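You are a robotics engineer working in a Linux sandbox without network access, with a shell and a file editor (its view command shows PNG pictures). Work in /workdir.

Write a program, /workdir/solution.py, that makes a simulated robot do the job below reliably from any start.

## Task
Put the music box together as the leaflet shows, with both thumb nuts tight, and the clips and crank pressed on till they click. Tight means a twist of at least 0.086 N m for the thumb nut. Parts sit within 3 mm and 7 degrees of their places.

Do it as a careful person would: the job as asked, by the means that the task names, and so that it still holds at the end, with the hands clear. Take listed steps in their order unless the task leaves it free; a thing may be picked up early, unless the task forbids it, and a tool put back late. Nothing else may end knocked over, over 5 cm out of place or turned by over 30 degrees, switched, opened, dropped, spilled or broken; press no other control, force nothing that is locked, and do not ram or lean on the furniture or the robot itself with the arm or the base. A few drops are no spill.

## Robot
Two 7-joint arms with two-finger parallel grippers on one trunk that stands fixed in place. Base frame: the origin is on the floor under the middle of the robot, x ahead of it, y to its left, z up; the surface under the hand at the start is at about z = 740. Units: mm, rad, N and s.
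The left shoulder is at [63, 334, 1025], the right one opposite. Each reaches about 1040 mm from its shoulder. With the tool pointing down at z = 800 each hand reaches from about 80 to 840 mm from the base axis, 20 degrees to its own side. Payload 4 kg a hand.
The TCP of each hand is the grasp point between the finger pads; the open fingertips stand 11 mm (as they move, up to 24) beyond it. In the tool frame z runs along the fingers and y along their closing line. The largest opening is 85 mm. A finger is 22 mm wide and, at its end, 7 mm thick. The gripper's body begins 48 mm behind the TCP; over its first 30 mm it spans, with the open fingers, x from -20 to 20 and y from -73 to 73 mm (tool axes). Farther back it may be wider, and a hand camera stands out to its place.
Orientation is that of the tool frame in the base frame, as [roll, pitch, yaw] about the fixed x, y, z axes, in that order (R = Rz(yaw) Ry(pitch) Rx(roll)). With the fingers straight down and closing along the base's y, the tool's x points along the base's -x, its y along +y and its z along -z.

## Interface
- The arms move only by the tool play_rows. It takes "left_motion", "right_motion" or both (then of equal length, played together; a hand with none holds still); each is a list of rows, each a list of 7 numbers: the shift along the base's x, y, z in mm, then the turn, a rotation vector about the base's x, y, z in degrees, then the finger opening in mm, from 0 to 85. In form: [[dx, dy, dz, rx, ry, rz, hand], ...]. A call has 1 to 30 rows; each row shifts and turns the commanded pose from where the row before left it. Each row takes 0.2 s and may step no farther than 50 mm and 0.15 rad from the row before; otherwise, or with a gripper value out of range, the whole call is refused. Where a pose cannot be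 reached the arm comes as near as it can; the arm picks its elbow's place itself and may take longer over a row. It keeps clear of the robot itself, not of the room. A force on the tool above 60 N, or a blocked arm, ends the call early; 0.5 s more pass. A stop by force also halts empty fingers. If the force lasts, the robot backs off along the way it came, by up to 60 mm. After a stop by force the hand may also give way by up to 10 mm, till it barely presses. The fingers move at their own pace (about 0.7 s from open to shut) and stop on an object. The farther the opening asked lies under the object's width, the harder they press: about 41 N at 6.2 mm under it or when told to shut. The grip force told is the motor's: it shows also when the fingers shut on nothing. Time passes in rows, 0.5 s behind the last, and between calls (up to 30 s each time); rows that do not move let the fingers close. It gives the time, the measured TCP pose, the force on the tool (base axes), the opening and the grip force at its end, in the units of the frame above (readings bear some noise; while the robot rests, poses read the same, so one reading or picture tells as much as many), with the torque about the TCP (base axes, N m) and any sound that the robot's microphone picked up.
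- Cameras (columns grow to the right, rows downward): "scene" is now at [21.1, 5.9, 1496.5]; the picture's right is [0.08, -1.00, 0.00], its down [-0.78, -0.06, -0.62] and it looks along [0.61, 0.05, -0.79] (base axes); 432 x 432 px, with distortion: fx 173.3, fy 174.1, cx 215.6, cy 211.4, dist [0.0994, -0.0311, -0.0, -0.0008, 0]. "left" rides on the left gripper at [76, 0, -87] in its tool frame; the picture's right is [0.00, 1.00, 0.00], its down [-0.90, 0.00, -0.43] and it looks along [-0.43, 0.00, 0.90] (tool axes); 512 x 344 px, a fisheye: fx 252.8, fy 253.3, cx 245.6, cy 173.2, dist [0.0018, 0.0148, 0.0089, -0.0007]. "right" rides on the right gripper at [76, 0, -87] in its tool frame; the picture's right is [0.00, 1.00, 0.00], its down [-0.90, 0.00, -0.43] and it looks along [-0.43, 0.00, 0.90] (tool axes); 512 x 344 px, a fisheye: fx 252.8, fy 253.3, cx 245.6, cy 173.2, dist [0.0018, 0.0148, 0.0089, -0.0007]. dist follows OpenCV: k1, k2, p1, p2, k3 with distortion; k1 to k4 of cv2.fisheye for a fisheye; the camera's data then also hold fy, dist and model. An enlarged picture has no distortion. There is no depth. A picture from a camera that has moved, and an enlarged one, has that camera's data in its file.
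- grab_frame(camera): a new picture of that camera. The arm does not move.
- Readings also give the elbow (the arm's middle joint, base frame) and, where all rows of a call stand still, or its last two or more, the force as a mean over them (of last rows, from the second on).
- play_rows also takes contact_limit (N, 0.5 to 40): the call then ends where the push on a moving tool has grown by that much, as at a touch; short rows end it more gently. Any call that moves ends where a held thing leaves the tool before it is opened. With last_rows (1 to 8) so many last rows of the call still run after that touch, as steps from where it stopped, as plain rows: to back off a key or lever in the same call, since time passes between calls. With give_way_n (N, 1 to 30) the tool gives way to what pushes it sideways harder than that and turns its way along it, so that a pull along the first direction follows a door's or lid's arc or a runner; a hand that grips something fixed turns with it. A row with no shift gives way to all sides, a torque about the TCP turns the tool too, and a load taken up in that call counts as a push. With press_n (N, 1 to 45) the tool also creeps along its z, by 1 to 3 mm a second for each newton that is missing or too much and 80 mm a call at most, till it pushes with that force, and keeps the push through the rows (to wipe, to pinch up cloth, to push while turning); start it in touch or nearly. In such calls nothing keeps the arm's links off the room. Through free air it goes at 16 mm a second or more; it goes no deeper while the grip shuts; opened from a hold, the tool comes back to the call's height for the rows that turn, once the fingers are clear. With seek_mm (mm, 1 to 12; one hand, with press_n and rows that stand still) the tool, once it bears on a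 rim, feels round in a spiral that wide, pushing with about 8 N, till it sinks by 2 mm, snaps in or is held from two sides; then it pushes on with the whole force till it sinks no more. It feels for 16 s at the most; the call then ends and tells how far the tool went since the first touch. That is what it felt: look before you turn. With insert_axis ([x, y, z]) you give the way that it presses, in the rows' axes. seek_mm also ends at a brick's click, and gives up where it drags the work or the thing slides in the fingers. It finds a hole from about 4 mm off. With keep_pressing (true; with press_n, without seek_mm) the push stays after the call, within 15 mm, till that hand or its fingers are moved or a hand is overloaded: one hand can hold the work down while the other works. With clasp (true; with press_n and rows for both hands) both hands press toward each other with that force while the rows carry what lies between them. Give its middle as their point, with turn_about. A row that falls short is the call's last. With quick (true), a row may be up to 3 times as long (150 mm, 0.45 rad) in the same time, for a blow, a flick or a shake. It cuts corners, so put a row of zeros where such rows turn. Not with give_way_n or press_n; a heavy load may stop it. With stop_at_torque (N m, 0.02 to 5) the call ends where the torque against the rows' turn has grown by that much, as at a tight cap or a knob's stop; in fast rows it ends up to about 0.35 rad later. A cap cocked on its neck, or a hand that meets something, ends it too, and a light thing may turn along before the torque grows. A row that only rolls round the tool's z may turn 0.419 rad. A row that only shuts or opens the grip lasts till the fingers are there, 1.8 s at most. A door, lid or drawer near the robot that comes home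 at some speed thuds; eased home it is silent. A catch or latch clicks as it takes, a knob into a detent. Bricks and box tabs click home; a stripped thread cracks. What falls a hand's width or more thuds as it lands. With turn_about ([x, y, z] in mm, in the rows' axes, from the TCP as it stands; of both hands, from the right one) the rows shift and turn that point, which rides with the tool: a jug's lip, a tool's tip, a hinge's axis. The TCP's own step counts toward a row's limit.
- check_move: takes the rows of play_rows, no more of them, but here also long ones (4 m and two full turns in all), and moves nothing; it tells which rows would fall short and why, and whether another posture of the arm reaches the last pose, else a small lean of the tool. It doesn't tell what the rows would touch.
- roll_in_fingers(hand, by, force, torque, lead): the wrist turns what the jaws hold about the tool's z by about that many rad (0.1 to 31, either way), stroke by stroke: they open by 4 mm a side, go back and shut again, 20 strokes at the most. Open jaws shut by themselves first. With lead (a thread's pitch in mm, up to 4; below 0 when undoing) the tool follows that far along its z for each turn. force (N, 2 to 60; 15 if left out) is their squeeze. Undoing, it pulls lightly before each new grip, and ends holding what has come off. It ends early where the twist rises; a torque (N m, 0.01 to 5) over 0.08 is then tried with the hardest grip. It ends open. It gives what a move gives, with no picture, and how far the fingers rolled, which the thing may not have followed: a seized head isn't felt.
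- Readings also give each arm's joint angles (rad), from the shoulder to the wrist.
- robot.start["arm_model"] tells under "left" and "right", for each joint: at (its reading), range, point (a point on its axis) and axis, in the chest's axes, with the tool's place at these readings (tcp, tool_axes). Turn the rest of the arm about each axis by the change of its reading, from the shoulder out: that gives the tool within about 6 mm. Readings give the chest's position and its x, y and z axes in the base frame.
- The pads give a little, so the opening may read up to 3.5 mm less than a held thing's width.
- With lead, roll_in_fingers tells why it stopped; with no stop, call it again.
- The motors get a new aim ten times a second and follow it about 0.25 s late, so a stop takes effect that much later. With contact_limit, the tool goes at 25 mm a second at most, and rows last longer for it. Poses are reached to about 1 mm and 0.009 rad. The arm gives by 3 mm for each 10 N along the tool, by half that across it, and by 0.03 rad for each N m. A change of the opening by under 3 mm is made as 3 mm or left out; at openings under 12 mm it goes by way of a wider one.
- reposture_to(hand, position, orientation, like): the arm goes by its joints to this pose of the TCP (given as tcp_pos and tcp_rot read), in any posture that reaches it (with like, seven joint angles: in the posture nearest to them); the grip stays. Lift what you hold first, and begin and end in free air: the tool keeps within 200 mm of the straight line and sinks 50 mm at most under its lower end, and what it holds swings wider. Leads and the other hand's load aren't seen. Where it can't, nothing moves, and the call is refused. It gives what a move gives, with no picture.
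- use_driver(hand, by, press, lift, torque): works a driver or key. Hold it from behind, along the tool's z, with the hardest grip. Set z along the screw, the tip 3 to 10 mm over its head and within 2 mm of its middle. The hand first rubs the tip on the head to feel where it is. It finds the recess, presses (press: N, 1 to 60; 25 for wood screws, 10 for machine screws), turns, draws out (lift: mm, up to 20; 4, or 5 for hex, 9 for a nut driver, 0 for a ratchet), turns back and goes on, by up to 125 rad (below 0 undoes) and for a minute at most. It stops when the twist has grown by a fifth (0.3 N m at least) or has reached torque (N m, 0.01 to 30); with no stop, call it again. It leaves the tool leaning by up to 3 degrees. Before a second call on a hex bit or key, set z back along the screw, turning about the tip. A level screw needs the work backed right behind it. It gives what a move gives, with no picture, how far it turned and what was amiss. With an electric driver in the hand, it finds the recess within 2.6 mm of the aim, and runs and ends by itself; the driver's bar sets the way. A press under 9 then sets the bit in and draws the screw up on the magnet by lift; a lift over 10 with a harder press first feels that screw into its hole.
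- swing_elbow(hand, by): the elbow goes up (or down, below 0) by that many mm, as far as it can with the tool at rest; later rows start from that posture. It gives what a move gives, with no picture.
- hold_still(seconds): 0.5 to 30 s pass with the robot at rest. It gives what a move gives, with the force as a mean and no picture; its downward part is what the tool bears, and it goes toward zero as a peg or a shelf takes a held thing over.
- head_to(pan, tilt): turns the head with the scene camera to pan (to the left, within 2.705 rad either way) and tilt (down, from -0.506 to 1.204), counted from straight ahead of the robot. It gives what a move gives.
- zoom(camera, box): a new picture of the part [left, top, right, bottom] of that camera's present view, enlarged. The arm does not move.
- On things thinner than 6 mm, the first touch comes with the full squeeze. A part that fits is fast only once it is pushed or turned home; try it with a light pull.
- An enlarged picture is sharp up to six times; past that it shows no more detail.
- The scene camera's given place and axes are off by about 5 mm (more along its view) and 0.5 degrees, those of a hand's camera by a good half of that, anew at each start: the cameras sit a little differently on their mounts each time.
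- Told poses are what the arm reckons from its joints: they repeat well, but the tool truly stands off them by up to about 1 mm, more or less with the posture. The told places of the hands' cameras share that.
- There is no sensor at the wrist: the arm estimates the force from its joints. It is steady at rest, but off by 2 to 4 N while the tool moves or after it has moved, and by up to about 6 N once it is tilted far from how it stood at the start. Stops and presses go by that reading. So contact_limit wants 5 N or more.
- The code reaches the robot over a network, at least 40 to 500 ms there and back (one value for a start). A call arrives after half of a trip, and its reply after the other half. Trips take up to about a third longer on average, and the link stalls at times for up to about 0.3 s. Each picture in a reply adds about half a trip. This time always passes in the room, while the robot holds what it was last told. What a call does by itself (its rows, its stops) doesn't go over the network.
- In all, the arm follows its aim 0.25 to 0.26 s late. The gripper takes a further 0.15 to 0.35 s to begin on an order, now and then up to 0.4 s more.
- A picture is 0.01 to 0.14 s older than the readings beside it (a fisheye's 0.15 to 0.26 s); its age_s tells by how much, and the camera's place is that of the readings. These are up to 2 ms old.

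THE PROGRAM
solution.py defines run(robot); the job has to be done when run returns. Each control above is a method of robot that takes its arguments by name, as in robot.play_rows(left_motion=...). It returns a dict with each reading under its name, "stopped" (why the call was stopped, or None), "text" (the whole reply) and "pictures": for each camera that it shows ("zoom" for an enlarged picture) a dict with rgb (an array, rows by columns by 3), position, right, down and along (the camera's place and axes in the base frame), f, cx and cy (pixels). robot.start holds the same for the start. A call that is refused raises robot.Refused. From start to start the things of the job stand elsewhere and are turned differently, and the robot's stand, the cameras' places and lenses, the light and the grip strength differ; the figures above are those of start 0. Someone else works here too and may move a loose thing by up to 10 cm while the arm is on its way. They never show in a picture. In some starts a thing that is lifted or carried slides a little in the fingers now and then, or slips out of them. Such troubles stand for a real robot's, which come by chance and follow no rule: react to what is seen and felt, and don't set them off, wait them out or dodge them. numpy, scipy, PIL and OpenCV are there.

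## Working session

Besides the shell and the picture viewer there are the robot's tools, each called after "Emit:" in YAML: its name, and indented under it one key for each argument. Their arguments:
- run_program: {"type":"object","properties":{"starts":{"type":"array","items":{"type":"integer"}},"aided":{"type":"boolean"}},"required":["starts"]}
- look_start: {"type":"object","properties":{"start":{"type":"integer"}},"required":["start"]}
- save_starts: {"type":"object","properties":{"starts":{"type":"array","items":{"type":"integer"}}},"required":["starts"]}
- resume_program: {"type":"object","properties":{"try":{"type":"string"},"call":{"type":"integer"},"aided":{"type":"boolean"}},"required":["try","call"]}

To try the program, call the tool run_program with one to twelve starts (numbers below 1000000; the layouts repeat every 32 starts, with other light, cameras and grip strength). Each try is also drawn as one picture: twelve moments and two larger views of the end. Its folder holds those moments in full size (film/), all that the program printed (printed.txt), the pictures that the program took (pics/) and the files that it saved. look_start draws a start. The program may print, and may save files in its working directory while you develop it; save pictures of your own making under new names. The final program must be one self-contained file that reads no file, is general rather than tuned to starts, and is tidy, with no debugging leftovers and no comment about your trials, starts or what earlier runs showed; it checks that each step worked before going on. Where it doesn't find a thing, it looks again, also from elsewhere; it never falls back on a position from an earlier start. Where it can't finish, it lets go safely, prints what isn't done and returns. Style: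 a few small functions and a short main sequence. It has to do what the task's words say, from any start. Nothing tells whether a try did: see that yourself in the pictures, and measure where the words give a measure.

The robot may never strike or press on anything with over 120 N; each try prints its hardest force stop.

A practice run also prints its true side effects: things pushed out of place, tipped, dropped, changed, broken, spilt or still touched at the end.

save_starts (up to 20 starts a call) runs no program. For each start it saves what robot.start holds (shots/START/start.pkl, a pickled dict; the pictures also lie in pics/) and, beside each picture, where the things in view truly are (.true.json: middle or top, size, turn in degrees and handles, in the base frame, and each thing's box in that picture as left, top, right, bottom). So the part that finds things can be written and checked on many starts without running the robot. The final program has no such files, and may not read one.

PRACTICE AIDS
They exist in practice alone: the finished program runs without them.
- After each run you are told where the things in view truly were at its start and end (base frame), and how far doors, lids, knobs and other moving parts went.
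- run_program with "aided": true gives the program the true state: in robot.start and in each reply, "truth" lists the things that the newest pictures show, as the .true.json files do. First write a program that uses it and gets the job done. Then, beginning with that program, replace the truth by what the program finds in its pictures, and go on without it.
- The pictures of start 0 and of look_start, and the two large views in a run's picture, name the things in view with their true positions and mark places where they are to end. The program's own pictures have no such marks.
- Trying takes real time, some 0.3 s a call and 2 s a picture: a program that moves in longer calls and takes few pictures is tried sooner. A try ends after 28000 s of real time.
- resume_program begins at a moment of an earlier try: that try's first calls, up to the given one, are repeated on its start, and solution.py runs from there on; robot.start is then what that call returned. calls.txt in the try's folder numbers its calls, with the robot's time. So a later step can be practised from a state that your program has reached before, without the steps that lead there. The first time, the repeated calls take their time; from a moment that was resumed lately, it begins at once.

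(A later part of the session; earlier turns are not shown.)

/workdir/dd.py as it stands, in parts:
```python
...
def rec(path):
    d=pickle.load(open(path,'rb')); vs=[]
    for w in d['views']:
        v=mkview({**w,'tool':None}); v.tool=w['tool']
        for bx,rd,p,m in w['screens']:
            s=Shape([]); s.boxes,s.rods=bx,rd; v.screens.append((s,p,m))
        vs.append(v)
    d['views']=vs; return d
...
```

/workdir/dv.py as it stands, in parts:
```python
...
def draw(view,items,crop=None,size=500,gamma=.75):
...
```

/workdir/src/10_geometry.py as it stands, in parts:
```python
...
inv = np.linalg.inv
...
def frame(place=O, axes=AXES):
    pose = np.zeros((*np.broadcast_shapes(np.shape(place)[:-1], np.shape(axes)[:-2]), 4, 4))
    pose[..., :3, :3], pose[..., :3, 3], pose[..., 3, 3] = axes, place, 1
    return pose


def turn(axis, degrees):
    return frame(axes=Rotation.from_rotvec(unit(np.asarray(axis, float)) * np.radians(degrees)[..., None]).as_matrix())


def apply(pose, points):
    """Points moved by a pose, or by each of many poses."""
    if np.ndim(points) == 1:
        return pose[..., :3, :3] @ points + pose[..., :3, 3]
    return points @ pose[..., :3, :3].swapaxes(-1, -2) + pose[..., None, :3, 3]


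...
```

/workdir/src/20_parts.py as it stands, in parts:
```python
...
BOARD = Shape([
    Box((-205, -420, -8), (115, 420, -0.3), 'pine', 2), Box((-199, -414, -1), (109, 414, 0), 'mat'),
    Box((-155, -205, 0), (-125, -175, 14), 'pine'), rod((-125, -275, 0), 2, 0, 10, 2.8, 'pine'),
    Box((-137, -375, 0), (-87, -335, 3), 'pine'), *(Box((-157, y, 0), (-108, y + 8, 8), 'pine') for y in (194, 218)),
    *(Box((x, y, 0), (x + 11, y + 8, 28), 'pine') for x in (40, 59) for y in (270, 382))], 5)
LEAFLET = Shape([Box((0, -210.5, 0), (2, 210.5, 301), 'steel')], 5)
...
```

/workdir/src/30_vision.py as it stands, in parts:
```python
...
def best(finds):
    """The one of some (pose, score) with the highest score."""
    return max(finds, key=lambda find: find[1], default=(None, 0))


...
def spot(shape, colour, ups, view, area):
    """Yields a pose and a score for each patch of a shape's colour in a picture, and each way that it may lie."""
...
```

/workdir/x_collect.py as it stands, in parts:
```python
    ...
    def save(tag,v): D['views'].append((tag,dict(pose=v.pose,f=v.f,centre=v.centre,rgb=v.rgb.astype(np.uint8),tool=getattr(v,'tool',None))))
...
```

```bash
cd /workdir && cat ev.sh lg.sh; ./ev.sh 017_start19 | cut -c1-170; echo; ./ev.sh 017_start17 | cut -c1-170; grep -n "TRUTH bearing" runs/017_start1[79]/log.txt | cut -c1-150
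```

```text
#!/bin/bash
# ev.sh run : events
grep -n -E '===== fill|TROUBLE|PLAN|heard|Trace' runs/$1/log.txt | sed -E "s/(:[0-9]+ .) .*(press_n': [0-9]+)?.*'heard'/\1 heard/; s/ +/ /g; s/; the commanded.*//; s/ cpu [0-9]+//; s/last=True //; s/===== fill/##/" | cut -c1-130
#!/bin/bash
# lg.sh run from to
sed -n "$2,$3p" runs/$1*/log.txt | sed -E "s/'stopped': .stopped in row ([0-9]+) \((left|right) hand\):/STOP\1/; s/'insert_axis': [^]]*\]//; s/the force on the tool changed[a-z ]*/touch/; s/'the (left|right) tool went since the first touch'/went/; s/'contact_limit'/cl/; s/ dj[0-9.]+//; s/ +/ /g; s/ play//; s/d\[0. 0. 0.\] //" | cut -c1-${4:-190}
108:## pin cylinder t 235.5
109:PLAN pin cylinder cost 3.00 left w31.4 from [ 55. 301. 24.] tilts 0 30 end [18. -6. 70.]
142:## bearing clip t 289.3
143:TROUBLE no hand can get at the bearing clip as it lies
159:TROUBLE no hand can get at the bearing clip as it lies
172:TROUBLE no hand can get at the bearing clip as it lies
188:TROUBLE no hand can get at the bearing clip as it lies
200:TROUBLE no hand can get at the bearing clip as it lies
217:TROUBLE no hand can get at the bearing clip as it lies
230:TROUBLE no hand can get at the bearing clip as it lies
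247:TROUBLE no hand can get at the bearing clip as it lies
260:TROUBLE no hand can get at the bearing clip as it lies
275:TROUBLE no hand can get at the bearing clip as it lies

124:## pin cylinder t 339.6
125:PLAN pin cylinder cost 0.74 left w31.4 from [ 54. 302. 24.] tilts 14 15 end [18. -6. 70.]
161:## bearing clip t 418.2
162:PLAN bearing clip cost 2.55 left w33.4 from [ 91. 143. 6.] tilts 30 60 end [16. 51. 71.]
172:TROUBLE the fingers missed the bearing clip
185:PLAN bearing clip cost 2.91 left w33.4 from [-151. 331. 6.] tilts 31 60 end [16. 50. 71.]
222:206 l heard: 'snap'}
225:## bearing clip t 575.5
226:TROUBLE no hand can get at the bearing clip as it lies
235:TROUBLE no hand can get at the bearing clip as it lies
243:TROUBLE no hand can get at the bearing clip as it lies
251:TROUBLE no hand can get at the bearing clip as it lies
262:TROUBLE no hand can get at the bearing clip as it lies
273:TROUBLE no hand can get at the bearing clip as it lies
281:TROUBLE no hand can get at the bearing clip as it lies
289:TROUBLE no hand can get at the bearing clip as it lies
297:TROUBLE no hand can get at the bearing clip as it lies
308:TROUBLE no hand can get at the bearing clip as it lies
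runs/017_start17/log.txt:8:  TRUTH bearing clip [465. 268.   6.] {'yaw': -95.0, 'tilt': 90}
runs/017_start17/log.txt:9:  TRUTH bearing clip [727. 110.   6.] {'yaw': 95.0, 'tilt': 90}
runs/017_start17/log.txt:26:  TRUTH bearing clip [-151.  326.    6.] {'yaw': -95.0, 'tilt': 90}
runs/017_start17/log.txt:27:  TRUTH bearing clip [ 91. 138.   6.] {'yaw': 95.0, 'tilt': 90}
runs/017_start17/log.txt:166:  TRUTH bearing clip [ 65. 192.   7.] {'yaw': 112.0, 'tilt': 90}
runs/017_start17/log.txt:168:  TRUTH bearing clip [ 52. 217.   7.] {'yaw': 103.0, 'tilt': 90}
runs/017_start17/log.txt:192:  TRUTH bearing clip [-150.  331.   37.] {'yaw': -121.0, 'tilt': 90}
runs/017_start17/log.txt:195:  TRUTH bearing clip [ 17.  50. 113.] {'yaw': 97.0, 'tilt': 2}
runs/017_start17/log.txt:200:  TRUTH bearing clip [16. 51. 97.] {'yaw': 97.0, 'tilt': 0}
runs/017_start17/log.txt:204:  TRUTH bearing clip [17. 51. 88.] {'yaw': 97.0, 'tilt': 0}
runs/017_start17/log.txt:209:  TRUTH bearing clip [16. 52. 79.] {'yaw': 97.0, 'tilt': 1}
runs/017_start19/log.txt:8:  TRUTH bearing clip [610. 273.   6.] {'yaw': -24.0, 'tilt': 90}
runs/017_start19/log.txt:9:  TRUTH bearing clip [751. 147.   6.] {'yaw': -25.0, 'tilt': 90}
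runs/017_start19/log.txt:26:  TRUTH bearing clip [-34. 222.   6.] {'yaw': -24.0, 'tilt': 90}
runs/017_start19/log.txt:27:  TRUTH bearing clip [96. 84.  6.] {'yaw': -25.0, 'tilt': 90}
runs/017_start19/log.txt:154:  TRUTH bearing clip [-30. 203.   6.] {'yaw': 118.0, 'tilt': 90}
runs/017_start19/log.txt:156:  TRUTH bearing clip [-43. 190.   6.] {'yaw': -18.0, 'tilt': 90}
runs/017_start19/log.txt:160:  TRUTH bearing clip [-47. 188.   6.] {'yaw': -1.0, 'tilt': 90}
runs/017_start19/log.txt:183:  TRUTH bearing clip [-30. 181.   6.] {'yaw': -25.0, 'tilt': 91}
runs/017_start19/log.txt:185:  TRUTH bearing clip [-13. 173.   6.] {'yaw': -25.0, 'tilt': 91}
runs/017_start19/log.txt:212:  TRUTH bearing clip [-26. 171.   6.] {'yaw': -13.0, 'tilt': 90}
runs/017_start19/log.txt:214:  TRUTH bearing clip [-43. 170.   6.] {'yaw': -10.0, 'tilt': 90}
runs/017_start19/log.txt:218:  TRUTH bearing clip [-49. 170.   6.] {'yaw': -1.0, 'tilt': 90}
runs/017_start19/log.txt:242:  TRUTH bearing clip [-49. 185.   6.] {'yaw': 80.0, 'tilt': 90}
runs/017_start19/log.txt:244:  TRUTH bearing clip [-49. 202.   6.] {'yaw': 18.0, 'tilt': 90}
runs/017_start19/log.txt:248:  TRUTH bearing clip [-52. 206.   6.] {'yaw': -1.0, 'tilt': 90}
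runs/017_start19/log.txt:271:  TRUTH bearing clip [-49. 190.   6.] {'yaw': -30.0, 'tilt': 90}
```

```bash
cd /workdir && ./lg.sh 017_start19 142 190 170; ls runs/017_start19/film; grep -n "recognise" runs/017_start19/log.txt | cut -c1-110
```

```text
===== fill bearing clip t 289.3
TROUBLE no hand can get at the bearing clip as it lies
117 l n15 d[-2.81 -3.95 29.61] -> [-49.19 -60.27 275.17] F[0.6 1.2 0.1] g85.3/0 {cl: 15} 
118 l n7 d[17.73 80.79 46.79] -> [-24.77 18.37 321.97] F[ 1.6 -1. 2.1] g85.3/0 
120 l n6 d[-70.98 -40.67 -16.73] -> [-98.93 -15.95 304.97] F[-0.5 0.9 2.3] g85.3/0 
 d31 match case 0.83 at [-0.35 -0.41 41.66] moved [-0.01 -0.07 -0.84] [ 0.04 -0.13 0.03]
122 l n12 d[ 79.68 214.86 -161.52] -> [ 0.82 190.77 143.97] F[0.5 0. 1.6] g85.3/0 
124 l n6 d[-73.26 42.8 -6.81] -> [-69.24 240.32 137.17] F[-1.2 -0.8 3.2] g85.3/0 
 d32 recognise clip 0.89 at [-20.77 215.22 5.32] moved [-0.02 0.05 -0.69] [0.74 1.96 0.49]
126 l n3 -> [-69.14 240.21 137.07] F[-1.1 -0.8 3.3] g0.0/30 
127 l n19 d[ 48.96 -21.92 -89.11] -> [-21.61 213.87 47.17] F[-0.4 -0.3 2.6] g0.0/30 
128 l n9 d[ -0. -0. -15.] -> [-21.8 213.98 35.97] F[-3. -0.7 6.6] g0.0/32 {cl: 7} 
 TRUTH bearing clip [-30. 203. 6.] {'yaw': 118.0, 'tilt': 90}
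129 l n30 d[-11.41 -13.66 0. ] -> [-31.34 201.59 35.87] F[1.4 2.6 7.3] g0.0/31 {'press_n': 8, } 
 TRUTH bearing clip [-43. 190. 6.] {'yaw': -18.0, 'tilt': 90}
130 l n30 d[-11.03 -13.2 0. ] -> [-44.69 188.22 35.87] F[1.8 2.6 8.2] g0.0/31 {'press_n': 8, } 
131 l n1 -> [-44.69 188.22 35.87] F[1.8 2.6 8.3] g0.0/30 {'press_n': 8, } 
TROUBLE no hand can get at the bearing clip as it lies
 TRUTH bearing clip [-47. 188. 6.] {'yaw': -1.0, 'tilt': 90}
132 l n14 d[ 0.01 -0.11 30. ] -> [-47.87 186.3 61.37] F[-0.1 -2.6 -1.2] g0.0/30 {cl: 15} 
133 l n11 d[ -2.18 -95.61 240.2 ] -> [-58.97 90.51 301.37] F[ 1. 0.1 -0.6] g0.0/30 
134 l n3 -> [-58.96 90.61 301.17] F[ 1.1 0.1 -0.5] g85.3/0 
136 l n6 d[ 76.3 -30.97 17.14] -> [ 13.95 53.85 318.37] F[-0.5 0.1 1.4] g85.3/0 
 d33 match case 0.81 at [-0.11 -0.03 41.97] moved [ 0.14 0.35 -0.53] [ 0.06 -0.02 0.04]
138 l n12 d[-110.15 184.95 -188.94] -> [-78.36 247.16 129.37] F[0.4 0.7 1.5] g85.3/0 
140 l n6 d[ 75.03 -31.02 16.8 ] -> [ -6.65 209.31 145.67] F[1.1 1.3 0.3] g85.3/0 
 d34 recognise clip 0.79 at [-47.38 187.83 5.08] moved [-26.61 -27.39 -0.25] [ 4.71 -2.55 -0.5 ]
142 l n6 d[-87.73 -13.83 -8.86] -> [-95.05 203.28 137.17] F[1. 0.3 0.9] g85.3/0 
144 l n6 d[83.38 -5.75 5.22] -> [-12.45 190.56 141.77] F[-0.2 1.5 0.3] g85.3/0 
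 d35 recognise clip 0.81 at [-47.18 187.79 5.86] moved [ 0.2 -0.04 0.78] [-3.6 1.7 0.6]
TROUBLE no hand can get at the bearing clip as it lies
146 l n14 d[-1.95 0.14 29.94] -> [-14.97 190.48 172.37] F[ 0.5 -0.1 -0.2] g85.3/0 {cl: 15} 
147 l n8 d[ -34.46 -102.3 129.2 ] -> [-58.95 91.81 301.07] F[ 2.5 -1.2 1.3] g85.3/0 
149 l n6 d[ 76.52 -31.77 17.24] -> [ 15.07 52.85 318.07] F[0. 0.4 0.9] g85.3/0 
 d36 match case 0.82 at [-0.34 0.1 42.18] moved [-0.25 0.08 -0.32] [0.04 0.02 0.02]
151 l n11 d[-123.13 140.04 -180.48] -> [-95.24 203.4 137.67] F[-0.5 -0.4 1.4] g85.3/0 
153 l n6 d[83.78 -5.88 5.5 ] -> [-12.57 190.37 143.17] F[-0.6 0.5 0.7] g85.3/0 
 d37 recognise clip 0.84 at [-47.05 187.13 4.97] moved [ 0.13 -0.66 -0.88] [-0.26 -0.51 -0.22]
155 l n3 -> [-12.66 190.47 143.07] F[-0.8 0.6 0.7] g0.0/33 
156 l n6 d[-31.97 -5.75 -95.48] -> [-44.7 187.02 46.97] F[-0.5 0.1 3.3] g0.0/33 
157 l n9 d[ -0. -0. -15.] -> [-44.47 187.3 35.97] F[-3.2 0.9 7.7] g0.0/31 {cl: 7} 
 TRUTH bearing clip [-30. 181. 6.] {'yaw': -25.0, 'tilt': 91}
158 l n30 d[16.98 -5.32 -0. ] -> [-28.15 180.11 35.77] F[-3.2 2.1 7.8] g0.0/31 {'press_n': 8, } 
 TRUTH bearing clip [-13. 173. 6.] {'yaw': -25.0, 'tilt': 91}
159 l n30 d[16.42 -5.14 -0. ] -> [-10.64 172.62 35.77] F[-4.3 1.7 9. ] g0.0/31 {'press_n': 8, } 
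160 l n1 -> [-10.55 172.61 35.77] F[-4. 1.1 7.3] g0.0/31 {'press_n': 8, } 
TROUBLE no hand can get at the bearing clip as it lies
161 l n14 d[-0.04 0.02 30. ] -> [-10.69 172.12 62.77] F[-1.6 -1.2 -0.3] g0.0/33 {cl: 15} 
162 l n11 d[-40.63 -84.31 238.8 ] -> [-58.8 92.4 302.27] F[-0.1 -1.2 1.5] g0.0/33 
00_0s.png
01_35s.png
02_59s.png
03_92s.png
04_132s.png
05_189s.png
06_226s.png
07_289s.png
08_368s.png
09_462s.png
10_542s.png
11_639s.png
52:  d7 recognise cylinder 0.76 at [ 55.07 301.36  24.2 ] moved [ -7.47 -10.43   8.88] [2.95 0.02 3.09]
55:  d8 recognise cylinder 0.76 at [ 54.92 301.5   23.98] moved [-0.15  0.14 -0.22] [ 0.14  0.   -0.1 ]
59:  d9 recognise comb 0.75 at [-128.97  209.65   10.91] moved [-4.58 -2.4  10.36] [2.57 2.05 1.01]
62:  d10 recognise comb 0.77 at [-128.85  209.81   11.  ] moved [0.12 0.16 0.08] [ 0.17 -0.38  0.02]
66:  d11 recognise block 0.80 at [-16.8  276.03   9.41] moved [-0.23 -1.35  1.63] [-0.87  3.18  0.65]
72:  d12 recognise drawer 0.80 at [-174.38 -290.61   14.15] moved [3.95 1.13 0.99] [-0.38  0.43  0.2 ]
76:  d13 recognise cover 0.94 at [  93.02 -314.02   41.58] moved [-0.33  3.44  1.56] [ -0.92   0.1  179.67]
84:  d14 recognise flywheel 0.93 at [-176.17   31.95   18.89] moved [0.6  0.21 1.81] [-0.42  5.15  0.  ]
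89:  d15 recognise crank 0.87 at [ -76.52 -268.9    16.41] moved [1.53 2.03 4.39] [1.31 1.18 0.5 ]
94:  d16 recognise nut 0.93 at [-217.73  291.05    0.7 ] moved [ 7.41  2.71 -5.17] [ 1.38 -1.27  0.02]
97:  d17 recognise nut 0.94 at [-125.83  144.66    8.15] moved [ 1.7  -0.4   2.67] [ 1.59 -2.5   0.03]
101:  d18 recognise clip 0.84 at [-20.75 215.18   6.01] moved [ 0.46 -0.54  1.73] [-1.84 -1.17 -0.68]
104:  d19 recognise clip 0.88 at [108.11  76.57   5.1 ] moved [ 3.71  5.84 -9.51] [ 64.9  -50.84 -53.15]
107:  d20 recognise clip 0.89 at [108.78  76.49   4.42] moved [ 0.67 -0.08 -0.68] [-0.45 -0.43 -0.07]
150:  d32 recognise clip 0.89 at [-20.77 215.22   5.32] moved [-0.02  0.05 -0.69] [0.74 1.96 0.49]
168:  d34 recognise clip 0.79 at [-47.38 187.83   5.08] moved [-26.61 -27.39  -0.25] [ 4.71 -2.55 -0.5 ]
171:  d35 recognise clip 0.81 at [-47.18 187.79   5.86] moved [ 0.2  -0.04  0.78] [-3.6  1.7  0.6]
179:  d37 recognise clip 0.84 at [-47.05 187.13   4.97] moved [ 0.13 -0.66 -0.88] [-0.26 -0.51 -0.22]
196:  d39 recognise clip 0.88 at [-28.77 182.29  -6.68] moved [ 18.29  -4.84 -11.66] [ -1.57 -10.56 -90.41]
199:  d40 recognise clip 0.76 at [-13.15 172.89   6.38] moved [15.62 -9.4  13.07] [-2.67  8.98 91.27]
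207:  d42 recognise clip 0.85 at [-13.42 172.66   4.92] moved [-0.27 -0.22 -1.47] [ 1.32  3.41 -1.05]
226:  d44 recognise clip 0.82 at [-50.   169.09   4.33] moved [-36.58  -3.58  -0.58] [ 0.36  4.7  -0.2 ]
229:  d45 recognise clip 0.84 at [-49.29 170.12   4.63] moved [0.71 1.03 0.3 ] [-0.37 -4.53  0.33]
237:  d47 recognise clip 0.85 at [-49.37 169.65   4.63] moved [-0.08 -0.48  0.01] [-0.14 -0.05  0.  ]
256:  d49 recognise clip 0.90 at [-51.44 205.29   4.86] moved [-2.07 35.65  0.23] [-1.55  2.94 -0.85]
259:  d50 recognise clip 0.85 at [-52.03 205.79   3.95] moved [-0.59  0.5  -0.92] [ 1.03 -2.51  0.71]
267:  d52 recognise clip 0.85 at [-51.86 205.75   4.81] moved [ 0.17 -0.04  0.86] [ 0.49 -0.51  0.09]
```

View /workdir/runs/017_start19/film.png

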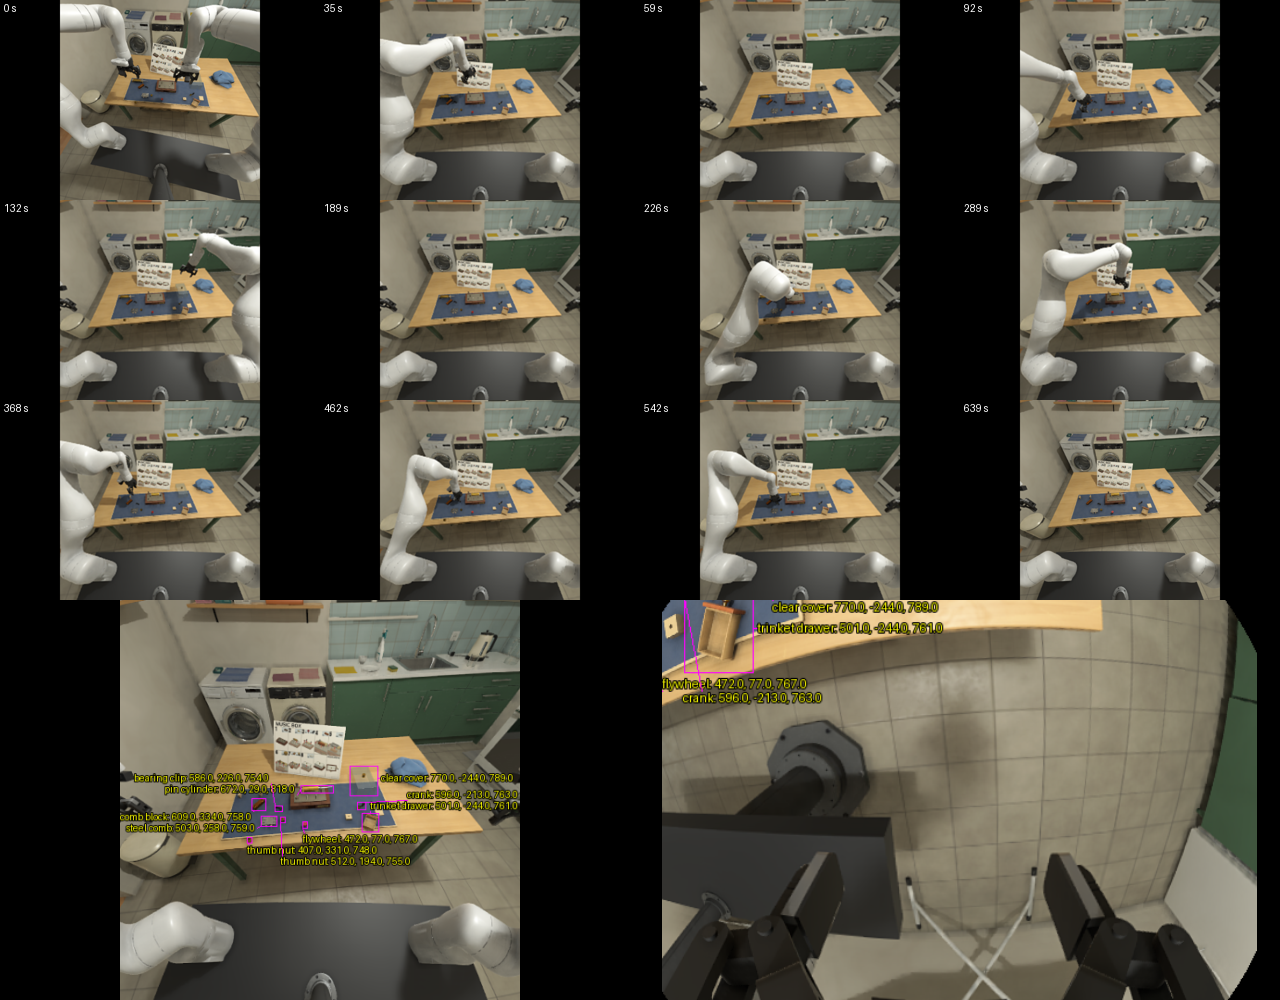

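```bash
cd /workdir && grep -H LEAF runs/017_start*/log.txt | cut -c1-150; cat m_plan.py; grep -n "match case" runs/017_start19/log.txt | head -8 | cut -c1-120;  ./ev.sh 017_start8 | head -24;  ./ev.sh 017_start9 | grep -B3 -A3 "no hand"
```

```text
runs/017_start10/log.txt:LEAF [array([272., -78., 131.])] kit [669. -77. 748.]
runs/017_start11/log.txt:LEAF [array([289.,  16., 132.])] kit [662.  21. 748.]
runs/017_start13/log.txt:LEAF [array([263., 109., 131.])] kit [692.  20. 748.]
runs/017_start14/log.txt:LEAF [array([267., 104., 132.])] kit [650. -76. 748.]
runs/017_start15/log.txt:LEAF [array([253.,  34., 132.])] kit [703. -28. 748.]
runs/017_start17/log.txt:LEAF [array([276., -12., 132.])] kit [653. -38. 748.]
runs/017_start18/log.txt:LEAF [array([283.,  77., 132.])] kit [593. -18. 748.]
runs/017_start19/log.txt:LEAF [array([140.,  27., 129.])] kit [662.  55. 748.]
runs/017_start6/log.txt:LEAF [array([ 251., -100.,  131.])] kit [658.  45. 748.]
runs/017_start7/log.txt:LEAF [array([230.,  80., 130.])] kit [581. -43. 748.]
runs/017_start8/log.txt:LEAF [array([282.,  39., 131.])] kit [717. -65. 748.]
runs/017_start9/log.txt:LEAF [array([253., -17., 132.])] kit [620.  -1. 748.]
from dd import *
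import sys,time
S=pickle.load(open('data/scenes.pkl','rb'))
class R:
    def __init__(s,n): s.start=pickle.load(open(f'shots/{n}/start.pkl','rb'))
def bench_of(s):
    b=Bench(R(s))
    for a in b.arms: a.base=S[s]['K']
    b.fixtures.append((LEAFLET,S[s]['leaf'])); b.parts=[Part(KINDS[n],p.copy(),True) for n,p in S[s]['parts']]; return b
if __name__=='__main__':
  for s in map(int,sys.argv[1:]) if sys.argv[1:] else STARTS:
    b=bench_of(s); out=[]; t=time.time()
    for seat in SEATS:
        o=seat.kind.name.split()[-1][:3]
        for i in range(4):
            try: part,m=choose(b,seat)
            except Trouble as e:
                part=[p for p in b.parts if p.kind is seat.kind and not p.fitted][0]; o+=f' FAIL{part.middle.round()}up{part.pose[2,:3].round(1)}'; break
            o+=f' {m.arm.name[0]}{m.cost:.1f}({between(-(part.pose@m.grasp)[:3,2],Z):.0f},{between(-(m.end@m.grasp)[:3,2],Z):.0f})'; part.pose=m.end
            if m.last: break
        part.pose=seat.pose; part.fitted=True; out.append(o)
    print(s,f'{time.time()-t:.0f}s','|'.join(out),flush=True)
39:  d4 match case 0.73 at [-11.81   6.59  42.13] moved [-11.66   6.59  -0.37] [ 0.   -0.    0.29]
47:  d6 match case 0.83 at [-12.71   6.9   42.  ] moved [-12.56   6.9   -0.5 ] [0.   0.   0.17]
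123:  d24 match case 0.73 at [-0.16 -0.16 42.  ] moved [-0.01 -0.16 -0.5 ] [-0.14  0.15 -0.04]
127:  d26 match case 0.74 at [-0.35 -0.09 42.5 ] moved [-0.07  0.17  0.  ] [ 0.02  0.04 -0.02]
131:  d28 match case 0.73 at [-0.34 -0.24 42.39] moved [ 0.04 -0.16 -0.11] [-0.05  0.01  0.01]
140:  d29 match case 0.81 at [-0.38 -0.51 42.06] moved [-0.04 -0.23 -0.44] [ 0.23 -0.06  0.02]
147:  d31 match case 0.83 at [-0.35 -0.41 41.66] moved [-0.01 -0.07 -0.84] [ 0.04 -0.13  0.03]
165:  d33 match case 0.81 at [-0.11 -0.03 41.97] moved [ 0.14  0.35 -0.53] [ 0.06 -0.02  0.04]
104:## pin cylinder t 222.9
105:PLAN pin cylinder cost 2.23 left w31.4 from [ 54. 303. 21.] tilts 44 45 end [18. -6. 70.]
141:TROUBLE the case is not to be seen
161:PLAN pin cylinder cost 1.29 right w31.4 from [-117. 331. 17.] tilts 46 45 end [ 9. -5. 70.]
192:## bearing clip t 371.5
193:PLAN bearing clip cost 4.37 right w33.4 from [-182. 94. 5.] tilts 33 60 end [12. 51. 71.]
198:TROUBLE the bearing clip is no longer where it was
210:PLAN bearing clip cost 6.48 left w17.0 last=False from [104. 400. 7.] tilts 15 15 end [-125. 318. 6.]
236:PLAN bearing clip cost 2.91 left w33.4 from [-119. 311. 6.] tilts 31 60 end [12. 51. 71.]
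262:215 l heard: 'snap'}
266:## bearing clip t 547.1
267:TROUBLE no hand can get at the bearing clip as it lies
276:TROUBLE no hand can get at the bearing clip as it lies
284:TROUBLE no hand can get at the bearing clip as it lies
300:PLAN bearing clip cost 2.70 right w33.4 from [-115. 34. 7.] tilts 31 60 end [ 7. -62. 71.]
363:TROUBLE the bearing clip is not in its seat
371:PLAN bearing clip cost 1.04 right w33.4 from [ 6. -58. 77.] tilts 29 30 end [ 7. -61. 71.]
403:357 r heard: 'snap'}
406:## flywheel t 807.7
407:PLAN flywheel cost 0.11 right w22.0 from [-212. -131. 11.] tilts 15 15 end [-30. 72. 46.]
454:## comb block t 870.8
455:PLAN comb block cost 0.44 right w70 from [-193. -14. 10.] tilts 0 0 end [-47. -9. 56.]
487:## steel comb t 914.8
488:PLAN steel comb cost 0.63 right w70 from [-130. 210. 11.] tilts 16 15 end [-47. -9. 73.]
431:TROUBLE the left arm was stopped in row 11 (left hand): the held thing left the tool
443:PLAN thumb nut cost 0.32 right w22 from [-162. 62. 9.] tilts 1 0 end [-34. -32. 85.]
457:TROUBLE the right arm was stopped in row 10 (right hand): the held thing left the tool
469:TROUBLE no hand can get at the thumb nut as it lies
482:PLAN thumb nut cost 10.55 left w15 last=False from [-82. -44. 13.] tilts 25 5 end [-120. 289. 11.]
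509:PLAN thumb nut cost 4.69 left w22 last=False from [-117. 289. 13.] tilts 45 45 end [ -74. -237. 8.]
521:TROUBLE the left arm was stopped in row 30 (left hand): the held thing left the tool
```

```bash
cd /workdir && ls runs/017_start19/pics | head -5; head -8 runs/017_start19/log.txt | cut -c1-160; cat > t_leaf.py <<'E'
from dd import *
import sys,re
from PIL import Image
np.set_printoptions(precision=2,suppress=True,linewidth=200)
ims=[]
for f in sys.argv[1:]:
    ds=[rec(f'runs/{f}/d00{i}.pkl') for i in (1,2)]; d=max(ds,key=lambda d:d['score']); v=d['views'][0]; v.pose=inv(d['pose'])@v.pose
    fs=[]
    for k in range(4):
        finds=list(spot(LEAFLET,'steel',[turn(Y,-30)[:3,2]],v,np.array([(120,-700,-2),(1200,700,0)])))
        p,s=best(finds); fs.append((p,s))
    print(f,'%.2f'%d['score'],[(apply(p,np.array([0,0,150.])).round(),round(s,2)) for p,s in fs])
    ims.append(draw(v,[(LEAFLET,p) for p,s in fs]+[(BOARD,frame())],2.2,520))
Image.fromarray(np.hstack(ims[:2])).save('v/a.png')
E
rm -f v/a.png; OMP_NUM_THREADS=1 python3 t_leaf.py 017_start19 017_start17
```

```text
000_left.json
000_left.png
000_right.json
000_right.png
000_scene.json
===== find_board t 0.0
  TRUTH pin cylinder [678. 366.  24.] {'yaw': 5.0, 'tilt': 90}
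  TRUTH comb block [609. 334.  10.] {'yaw': 146.0, 'tilt': 0}
  TRUTH steel comb [504. 259.  11.] {'yaw': -85.0, 'tilt': 0}
  TRUTH flywheel [472.  77.  19.] {'yaw': 135.0, 'tilt': 0}
  TRUTH trinket drawer [ 501. -244.   13.] {'yaw': 66.0, 'tilt': 2}
  TRUTH clear cover [ 770. -244.   41.] {'yaw': -174.0, 'tilt': 0}
  TRUTH bearing clip [610. 273.   6.] {'yaw': -24.0, 'tilt': 90}
017_start19 0.71 [(array([270.,  -4., 132.]), np.float64(0.83)), (array([271.,  -5., 131.]), np.float64(0.82)), (array([271.,  -4., 131.]), np.float64(0.83)), (array([270.,  -4., 132.]), np.float64(0.83))]
017_start17 0.72 [(array([276., -12., 132.]), np.float64(0.85)), (array([276., -12., 131.]), np.float64(0.85)), (array([272., -14., 129.]), np.float64(0.68)), (array([276., -12., 132.]), np.float64(0.85))]
```

View /workdir/v/a.png

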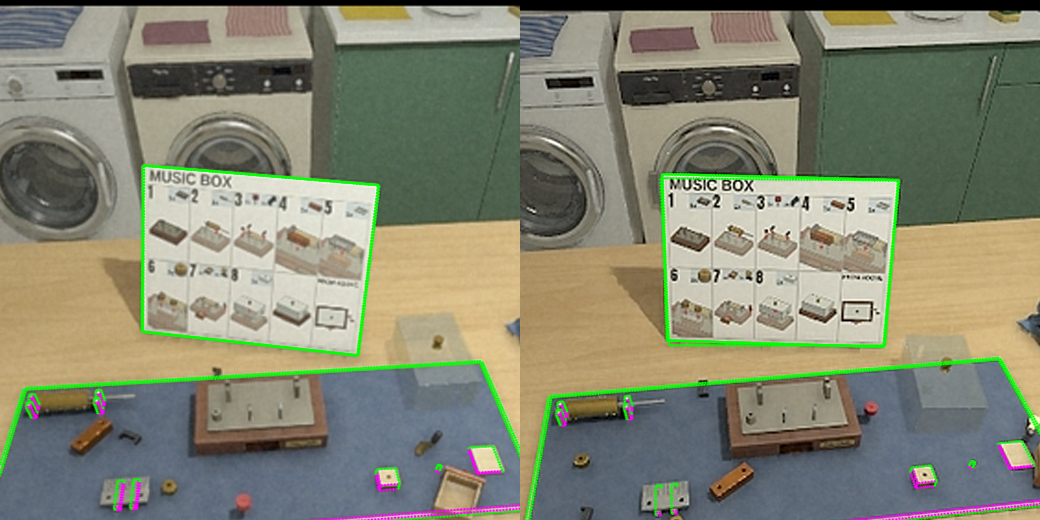

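```bash
cd /workdir && ./lg.sh 017_start17 161 184 150; ./lg.sh 017_start17 225 310 150 | grep -E "recog|TROUBLE|press_n"; grep -n "recognise" runs/017_start17/log.txt | head -16 | cut -c1-100;  ./lg.sh 017_start8 193 300 150 | grep -E "recog|TROUBLE|press_n|TRUTH|match clip" | head -40
```

```text
===== fill bearing clip t 418.2
PLAN bearing clip cost 2.55 left w33.4 last=True from [ 91. 143. 6.] tilts 30 60 end [16. 51. 71.] cpu 14
153 l n3 -> [-60.7 29.96 238.45] F[ 0.3 -0.6 0. ] g47.3/0 
154 l n11 d[ 137.32 135.67 -166.27] -> [ 91.38 149.09 71.85] F[ 0. -0.2 0.7] g47.3/0 
 d33 match clip 0.83 at [ 90.74 142.77 6.13] moved [-0.68 -0.34 -0.14] [ 1.61 -0.03 -0.04]
 TRUTH bearing clip [ 65. 192. 7.] {'yaw': 112.0, 'tilt': 90}
156 l n2 d[ -0.48 -1.33 -14.66] -> [ 91.14 147.91 57.25] F[-0.8 0. 0.7] g47.3/0 
 TRUTH bearing clip [ 52. 217. 7.] {'yaw': 103.0, 'tilt': 90}
157 l n15 d[ -0.38 -0.13 -30.06] -> [ 90.67 147.36 27.55] F[-0.6 -0.5 1. ] g47.3/0 {cl: 7} 
158 l n3 -> [ 90.37 147.4 27.25] F[-0.6 -0.1 1.1] g0.0/19 
159 l n3 -> [ 90.28 147.51 27.15] F[-0.7 0. 1.1] g40.0/0 
TROUBLE the fingers missed the bearing clip
160 l n14 d[-0.15 -0.02 30. ] -> [ 90.73 147.86 57.55] F[ 0.3 -0.6 -0.2] g40.0/0 {cl: 15} 
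161 l swin n1 d[0 0 0] -> [ 90.61 147.67 57.85] F[-0.6 -0.2 -0.4] g40.0/0 {'by': 34.203988981201746} 
162 l n10 d[-59.33 5.46 213.77] -> [ 32.07 160.26 271.25] F[0. 0.6 0.7] g40.0/0 
163 l n3 -> [ 32.07 160.26 270.75] F[-0.1 0.6 0.6] g85.3/0 
165 l n6 d[-80.41 -22.77 7.12] -> [-50.36 147.56 277.85] F[ 0.6 -1.5 1.1] g85.3/0 
 d34 match case 0.78 at [-1.82 0.39 43.16] moved [-0.21 -0.34 0.66] [-0.25 0.01 0.09]
167 l n11 d[ 162.6 115.18 -177.57] -> [124.09 242.83 100.25] F[-0.4 -0.4 2.1] g85.3/0 
169 l n6 d[-80.29 -22.25 6.28] -> [ 41.72 229.81 106.75] F[ 0.3 -0.3 1.3] g85.3/0 
 d35 recognise clip 0.91 at [105.92 140.66 -11.26] moved [ 15.18 -2.11 -17.38] [ -4.58 4.49 -89.94]
171 l n6 d[ 96.02 22.45 -23.85] -> [139.51 241.23 83.25] F[-0.7 -0.5 0.6] g85.3/0 
173 l n6 d[-80.47 -22.78 5.9 ] -> [ 57.26 227.49 88.95] F[-0.7 -0.8 0.5] g85.3/0 
 d36 recognise clip 0.93 at [105.34 138.84 -11.13] moved [-0.59 -1.82 0.12] [0.66 3.4 0.03]
TROUBLE no hand can get at the bearing clip as it lies
 d46 recognise clip 0.99 at [105.4 138.84 -10.49] moved [ 0.06 -0. 0.64] [-0.19 -0.3 0.02]
TROUBLE no hand can get at the bearing clip as it lies
 d48 recognise clip 0.93 at [105.66 138.84 -8.94] moved [ 0.26 -0.01 1.56] [ 0.26 0.15 -0.06]
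TROUBLE no hand can get at the bearing clip as it lies
 d50 recognise clip 0.93 at [105.58 138.86 -8.11] moved [-0.08 0.03 0.82] [-0.16 0.61 0.02]
TROUBLE no hand can get at the bearing clip as it lies
 d52 recognise clip 0.85 at [106.09 143.85 -17.13] moved [ 0.51 4.99 -9.01] [-2.69 0.37 0.32]
 d53 recognise clip 0.87 at [107.92 143.03 -15.3 ] moved [ 1.83 -0.83 1.82] [ 8.3 82.7 2.85]
TROUBLE no hand can get at the bearing clip as it lies
 d55 recognise clip 0.87 at [104.56 144.1 -27.17] moved [ -3.36 1.07 -11.87] [-11.43 -83.29 0.83]
 d56 recognise clip 0.90 at [102.93 146.38 -37.21] moved [ -1.63 2.28 -10.03] [ 1.09 -1.53 -0.07]
TROUBLE no hand can get at the bearing clip as it lies
 d58 recognise clip 0.89 at [102.78 144.56 -38.67] moved [-0.15 -1.83 -1.47] [ 2.5 0.79 -0.35]
TROUBLE no hand can get at the bearing clip as it lies
 d60 recognise clip 0.87 at [102.9 136.74 -39.44] moved [ 0.12 -7.82 -0.77] [-4.38 -0.73 0.58]
TROUBLE no hand can get at the bearing clip as it lies
 d62 recognise clip 0.93 at [102.65 130.31 -38.4 ] moved [-0.24 -6.42 1.03] [-0.15 0.76 -0.12]
TROUBLE no hand can get at the bearing clip as it lies
 d64 recognise clip 0.86 at [106.26 129.9 -8.69] moved [ 3.61 -0.42 29.72] [ 7.41 8.9 -1.5 ]
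 d65 recognise clip 0.85 at [105.39 135.47 -21.89] moved [ -0.87 5.57 -13.21] [-10.39 -7.63 1.99]
TROUBLE no hand can get at the bearing clip as it lies
52:  d7 recognise cylinder 0.76 at [ 54.65 301.77  23.9 ] moved [-7.15 -3.73  8.52] [ 0.15  0.01 -0.
55:  d8 recognise cylinder 0.75 at [ 54.45 301.88  23.69] moved [-0.18  0.12 -0.23] [ 0.12  0.   -0.
59:  d9 recognise comb 0.80 at [-129.48  210.27   11.04] moved [-3.94 -1.36  9.59] [-0.93  3.23 -1.1
62:  d10 recognise comb 0.80 at [-129.47  210.43   10.94] moved [ 0.    0.16 -0.1 ] [-0.04 -1.27  0.
66:  d11 recognise block 0.94 at [-115.57  108.57    9.89] moved [0.89 0.62 1.78] [-0.21  2.48  0.24
72:  d12 recognise drawer 0.82 at [-156.75 -392.94   16.41] moved [1.79 3.92 4.2 ] [-1.09 -1.06 -0.0
76:  d13 recognise cover 0.89 at [  37.52 -268.14   41.12] moved [0.53 3.39 0.91] [ 0.28  0.81 -0.05
82:  d14 recognise flywheel 0.91 at [ -10.79 -132.26   19.88] moved [-6.37  5.84  2.43] [12.   27.28
96:  d15 recognise crank 0.87 at [ -66.89 -395.7    14.78] moved [-0.05  0.85  1.78] [ 0.07 -1.19  0
101:  d16 recognise nut 0.92 at [-44.94 343.23   8.13] moved [ 1.08 -0.59  2.64] [ 1.73 -2.26  0.03]
104:  d17 recognise nut 0.92 at [-177.42  194.51    8.12] moved [2.32 0.41 2.68] [ 1.36 -5.04  0.02]
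108:  d18 recognise clip 0.88 at [-150.86  331.11    5.58] moved [ 0.79 -0.66  2.27] [-0.6  1.6 -0.6
111:  d19 recognise clip 0.89 at [-150.54  331.32    5.88] moved [ 6.31  7.05 -8.89] [61.39 40.5  80
114:  d20 recognise clip 0.88 at [-150.93  331.11    5.51] moved [-0.39 -0.21 -0.37] [ 0.11  0.34 -0
120:  d21 recognise clip 0.88 at [ 91.55 143.22   5.5 ] moved [ 6.27  0.06 -9.36] [ -1.9  -80.51  -3
123:  d22 recognise clip 0.95 at [ 91.42 143.11   6.26] moved [-0.13 -0.11  0.76] [0.7  1.01 0.23]
 TRUTH bearing clip [-115. 36. 6.] {'yaw': 171.0, 'tilt': 90}
 d47 match clip 0.08 at [-184.92 90.82 4.87] moved [-2.65 -3.37 -0.43] [0.8 1.55 0.66]
TROUBLE the bearing clip is no longer where it was
 d49 recognise clip 0.83 at [-195.89 96.08 -9.54] moved [-13.61 1.89 -14.84] [ -3.44 -16.18 28.58]
 d50 recognise clip 0.84 at [-195.68 96.22 -8.93] moved [0.21 0.14 0.61] [-0.2 -3.47 -0.12]
 d51 match clip 0.90 at [104.22 400.22 7.43] moved [ 0.36 -0.1 0.81] [ 1.07 -0.07 1. ]
 TRUTH bearing clip [103. 402. 36.] {'yaw': 74.0, 'tilt': 90}
 d52 match clip 0.90 at [104.75 401.55 36.87] moved [ 0.09 0.56 -0.53] [ 0.56 -0.17 1.39]
 TRUTH bearing clip [-119. 313. 35.] {'yaw': 11.0, 'tilt': 91}
 d53 match clip 0.80 at [-118.84 312.82 35.83] moved [-0.11 -0.18 -0.51] [-1.18 0.77 0.05]
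 TRUTH bearing clip [-120. 313. 25.] {'yaw': -34.0, 'tilt': 92}
 TRUTH bearing clip [-120. 313. 6.] {'yaw': -43.0, 'tilt': 92}
 d54 recognise clip 0.90 at [-119.03 311.34 5.65] moved [-0.65 0.06 -1.22] [ 0.53 1.13 -0.36]
 d55 match clip 0.86 at [-119.58 311.78 6.34] moved [-0.55 0.44 0.7 ] [-0.63 -1.33 -0.16]
 d56 match clip 0.92 at [-119.5 311.32 36.44] moved [ 0.13 -0.77 0.24] [-0.87 -0.68 -0.06]
 TRUTH bearing clip [ 11. 50. 112.] {'yaw': 88.0, 'tilt': 1}
 d57 match clip 0.93 at [ 11.83 50.08 113.36] moved [0.02 0.11 0.19] [ 0.71 0.04 -0.07]
 TRUTH bearing clip [12. 50. 94.] {'yaw': 89.0, 'tilt': 1}
 d59 match clip 0.92 at [12.86 50.12 95.95] moved [0.01 0.05 0.07] [ 0.23 -0.05 0.02]
 TRUTH bearing clip [13. 50. 87.] {'yaw': 89.0, 'tilt': 0}
 d61 match clip 0.88 at [13.53 50.49 87.91] moved [ 0.02 -0.07 -0.05] [-0.1 0.05 0.05]
 TRUTH bearing clip [12. 50. 78.] {'yaw': 89.0, 'tilt': 0}
214 l n7 -> [13.85 71.31 83.93] F[-5.1 1.9 16.3] g33.7/31 {'press_n': 16, } 
215 l n7 -> [13.57 71.82 82.93] F[-9.3 4.2 24.2] g33.7/31 {'press_n': 24, } {'heard': 'snap'}
216 l n7 -> [13.36 71.63 83.23] F[-1.7 -1.2 3.6] g33.7/31 {'press_n': 4, } 
TROUBLE no hand can get at the bearing clip as it lies
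 d64 recognise clip 0.79 at [-197.07 91.39 -9.44] moved [-1.39 -4.83 -0.51] [1.34 9.41 0.34]
TROUBLE no hand can get at the bearing clip as it lies
 d66 recognise clip 0.78 at [-198.87 91.17 -9.03] moved [-1.8 -0.23 0.41] [-3. 22.39 0.69]
TROUBLE no hand can get at the bearing clip as it lies
 d68 recognise clip 0.99 at [-255.05 94.96 -6.34] moved [-56.18 3.79 2.69] [ 2.51 -63.17 -1.88]
 d69 recognise clip 0.48 at [-258.94 67.85 -13.01] moved [ -3.89 -27.11 -6.67] [ 3. 170.58 7.07]
 d70 recognise clip 0.82 at [-115.09 34.16 6.68] moved [ 3.32 -1.34 0.43] [-20.68 -57.28 -10.25]
```

```bash
cd /workdir && ./lg.sh 017_start8 105 162 165
```

```text
PLAN pin cylinder cost 2.23 left w31.4 last=True from [ 54. 303. 21.] tilts 44 45 end [18. -6. 70.] cpu 1
86 l n3 -> [ 82.78 374.73 143.83] F[-0.1 0. 1.3] g45.2/0 
87 l n14 d[-27.4 -36.75 -67.56] -> [ 53.42 339.81 76.13] F[ 0.5 -2.1 2.3] g45.2/0 
 d21 match cylinder 0.63 at [ 53.56 301.88 24.77] moved [-0.6 -0.85 3.38] [-1.3 -0.01 -0.18]
89 l n2 d[ 0.04 -1.3 -12.31] -> [ 53.56 338.5 64.43] F[-0.8 -2.6 -0.2] g45.2/0 
90 l n15 d[ -0.16 -0. -30.61] -> [ 53.16 338.32 32.63] F[-0.1 -2.5 2.3] g45.2/0 {cl: 7} 
91 l n3 -> [ 53.16 338.32 32.83] F[-0.2 -2.5 2.6] g31.6/31 
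 TRUTH pin cylinder [ 53. 302. 54.] {'yaw': 2.0, 'tilt': 90}
92 l n14 d[-0.03 -0. 30. ] -> [ 53.86 338.39 62.73] F[ 0.1 -2.9 -2. ] g31.6/31 {cl: 15} 
 d22 match cylinder 0.60 at [ 54.49 302.49 56.16] moved [0.37 0.63 1.8 ] [-1.05 -0. 0.19]
 TRUTH pin cylinder [ 17. -34. 120.] {'yaw': 8.0, 'tilt': 91}
94 l n14 d[ -22.52 -337.42 67.04] -> [ 17.39 1.6 130.23] F[ 0.4 -2.4 -0.3] g31.6/31 
 d23 match cylinder 0.55 at [ 17.93 -34.49 122.88] moved [-0.06 -0.34 0.03] [-0.08 -0. -0.04]
 d24 match case 0.80 at [-0.37 -0.73 43.36] moved [-0.22 -0.73 0.86] [-0.19 -0.19 -0.07]
 TRUTH pin cylinder [ 17. -34. 88.] {'yaw': 9.0, 'tilt': 91}
97 l n4 d[ 0.06 0.01 -31.25] -> [17.91 2.18 98.13] F[-0.3 -0.8 0.2] g31.6/31 
 d25 match cylinder 0.53 at [ 18.28 -35.99 95.14] moved [ 0.2 -2.06 4.47] [-3.41 0.01 0.16]
 d26 match case 0.84 at [-0.38 -0.48 43.33] moved [-0.14 0.4 0.83] [ 0.07 -0.22 0.03]
 TRUTH pin cylinder [ 17. -31. 77.] {'yaw': 24.0, 'tilt': 94}
100 l n3 d[-0.95 1.57 -9.87] -> [17.38 3.91 88.73] F[ 2.4 -1.3 0.6] g31.6/30 
 d27 match cylinder 0.54 at [ 17.88 -33.22 82.84] moved [-0.23 0.97 -0.84] [ 0.66 0. -0.16]
 d28 match case 0.82 at [-0.65 -0.67 43.15] moved [-0.44 -0.25 0.65] [ 0.15 -0.16 -0. ]
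103 l n2 d[-0.4 -1.3 -0.17] -> [17.31 2.21 88.83] F[ 3. -1.2 0.2] g31.6/31 
 TRUTH pin cylinder [ 16. -34. 70.] {'yaw': 2.0, 'tilt': 90}
104 l n10 d[ 0. 0. -14.] -> [17.41 2. 80.33] F[ 1.1 -1. 3.1] g31.6/31 {cl: 7} {STOP9 touch'}
 TRUTH pin cylinder [ 12. -33. 70.] {'yaw': 0.0, 'tilt': 90}
105 l n7 -> [14.54 2.92 79.53] F[-1.7 0.1 8.1] g31.6/31 {'press_n': 10, , 'seek_mm': 2.5} {went: [-2.7, 0.7, -0.7]}
 TRUTH pin cylinder [ 7. -31. 70.] {'yaw': -1.0, 'tilt': 90}
 TRUTH music box case [-9. 2. 41.] {'yaw': -91.0, 'tilt': 0}
106 l n7 -> [ 8.59 4.17 79.43] F[ 2.5 -2.1 1.4] g31.6/31 {'press_n': 14, , 'seek_mm': 2.5} {STOP7 it sank and bears again, or is held from two ', went: [-6.1, 1.2, -
 TRUTH pin cylinder [ 7. -31. 81.] {'yaw': -1.0, 'tilt': 90}
107 l n4 d[-0. -0. 11.4] -> [ 8.58 3.97 90.53] F[-1.4 -1.9 -2.8] g31.6/31 
 d29 match cylinder 0.61 at [ 6.87 -31.49 81.99] moved [ 0.09 1.67 -3.3 ] [ 0.48 -0.02 0.31]
 d30 match case 0.36 at [-5.88 2.09 42.41] moved [-5.34 2.65 -0.09] [-0.06 0.2 0.12]
 d31 match case 0.44 at [-13.73 -11.31 39.94] moved [-13.19 -10.75 -2.56] [ 0.49 0.12 -4.59]
 d32 match case 0.53 at [-10.97 -0.98 41.32] moved [-10.43 -0.42 -1.18] [-0.2 0.4 -2.85]
TROUBLE the case is not to be seen
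 TRUTH pin cylinder [ 6. -31. 111.] {'yaw': -1.0, 'tilt': 90}
110 l n15 d[-0.75 0.02 29.99] -> [ 7.98 3.89 120.13] F[-0.8 -1.8 -1.4] g31.6/31 {cl: 15} 
 TRUTH pin cylinder [-120. 331. 47.] {'yaw': 4.0, 'tilt': 90}
111 l n16 d[-139.99 357.95 -64.17] -> [-118.52 366.8 56.83] F[ 0.2 -2. -0.9] g31.6/31 
 d33 match cylinder 0.59 at [-118.66 331.29 48.26] moved [-0.17 -0.19 0.14] [-0.09 0. -0.14]
 TRUTH pin cylinder [-119. 332. 37.] {'yaw': 5.0, 'tilt': 90}
113 l n2 d[ 1.4 0.73 -10.96] -> [-117.16 368.14 45.93] F[-0.8 -1.9 -0.2] g31.6/31 
 TRUTH pin cylinder [-118. 331. 16.] {'yaw': 5.0, 'tilt': 90}
114 l n11 d[ 0.1 -0.67 -22.06] -> [-116.4 367.31 25.83] F[-0.3 -1.7 4.6] g31.6/31 {cl: 7} 
115 l n3 -> [-116.49 367.41 25.83] F[-0.2 -2. 1. ] g38.8/0 
116 l n14 d[ 0.04 0. 30. ] -> [-116.8 367.23 52.93] F[ 0.4 -2.2 -1.8] g38.8/0 {cl: 15} 
117 l n18 d[ 55.23 -274.53 250.47] -> [-72.33 90.57 303.73] F[0.1 0.5 1. ] g38.8/0 
118 l n3 -> [-72.32 90.86 303.83] F[ 0. -0.2 1.4] g85.2/0 
120 l n6 d[-19.52 -81.61 8.18] -> [-95.67 9.76 311.63] F[-0.3 -1.3 2.1] g85.2/0 
 d34 match case 0.60 at [-7.72 1.98 42.04] moved [-7.18 2.54 -0.46] [-0.18 -0.15 -2.59]
 d35 match case 0.83 at [-8.72 2.16 42.47] moved [-8.19 2.72 -0.03] [-0.17 -0.08 -3.44]
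122 l n15 d[ 5.39 370.98 -109.55] -> [-75.93 380.16 202.23] F[ 0. -1.1 -1.1] g85.2/0 
124 l n6 d[ -9. -83.13 5.61] -> [-87.75 297.37 208.73] F[ 0.8 0.5 -1.3] g85.2/0 
 d36 recognise cylinder 0.74 at [-116.95 330.81 16.76] moved [-0.5 -1. -1.11] [ 0.99 -0.01 -0.39]
PLAN pin cylinder cost 1.29 right w31.4 last=True from [-117. 331. 17.] tilts 46 45 end [ 9. -5. 70.] cpu 1
126 l repo n1 d[0 0 0] -> [-358.5 637.39 289.93] F[0.8 0.2 0.2] g85.2/0 
```

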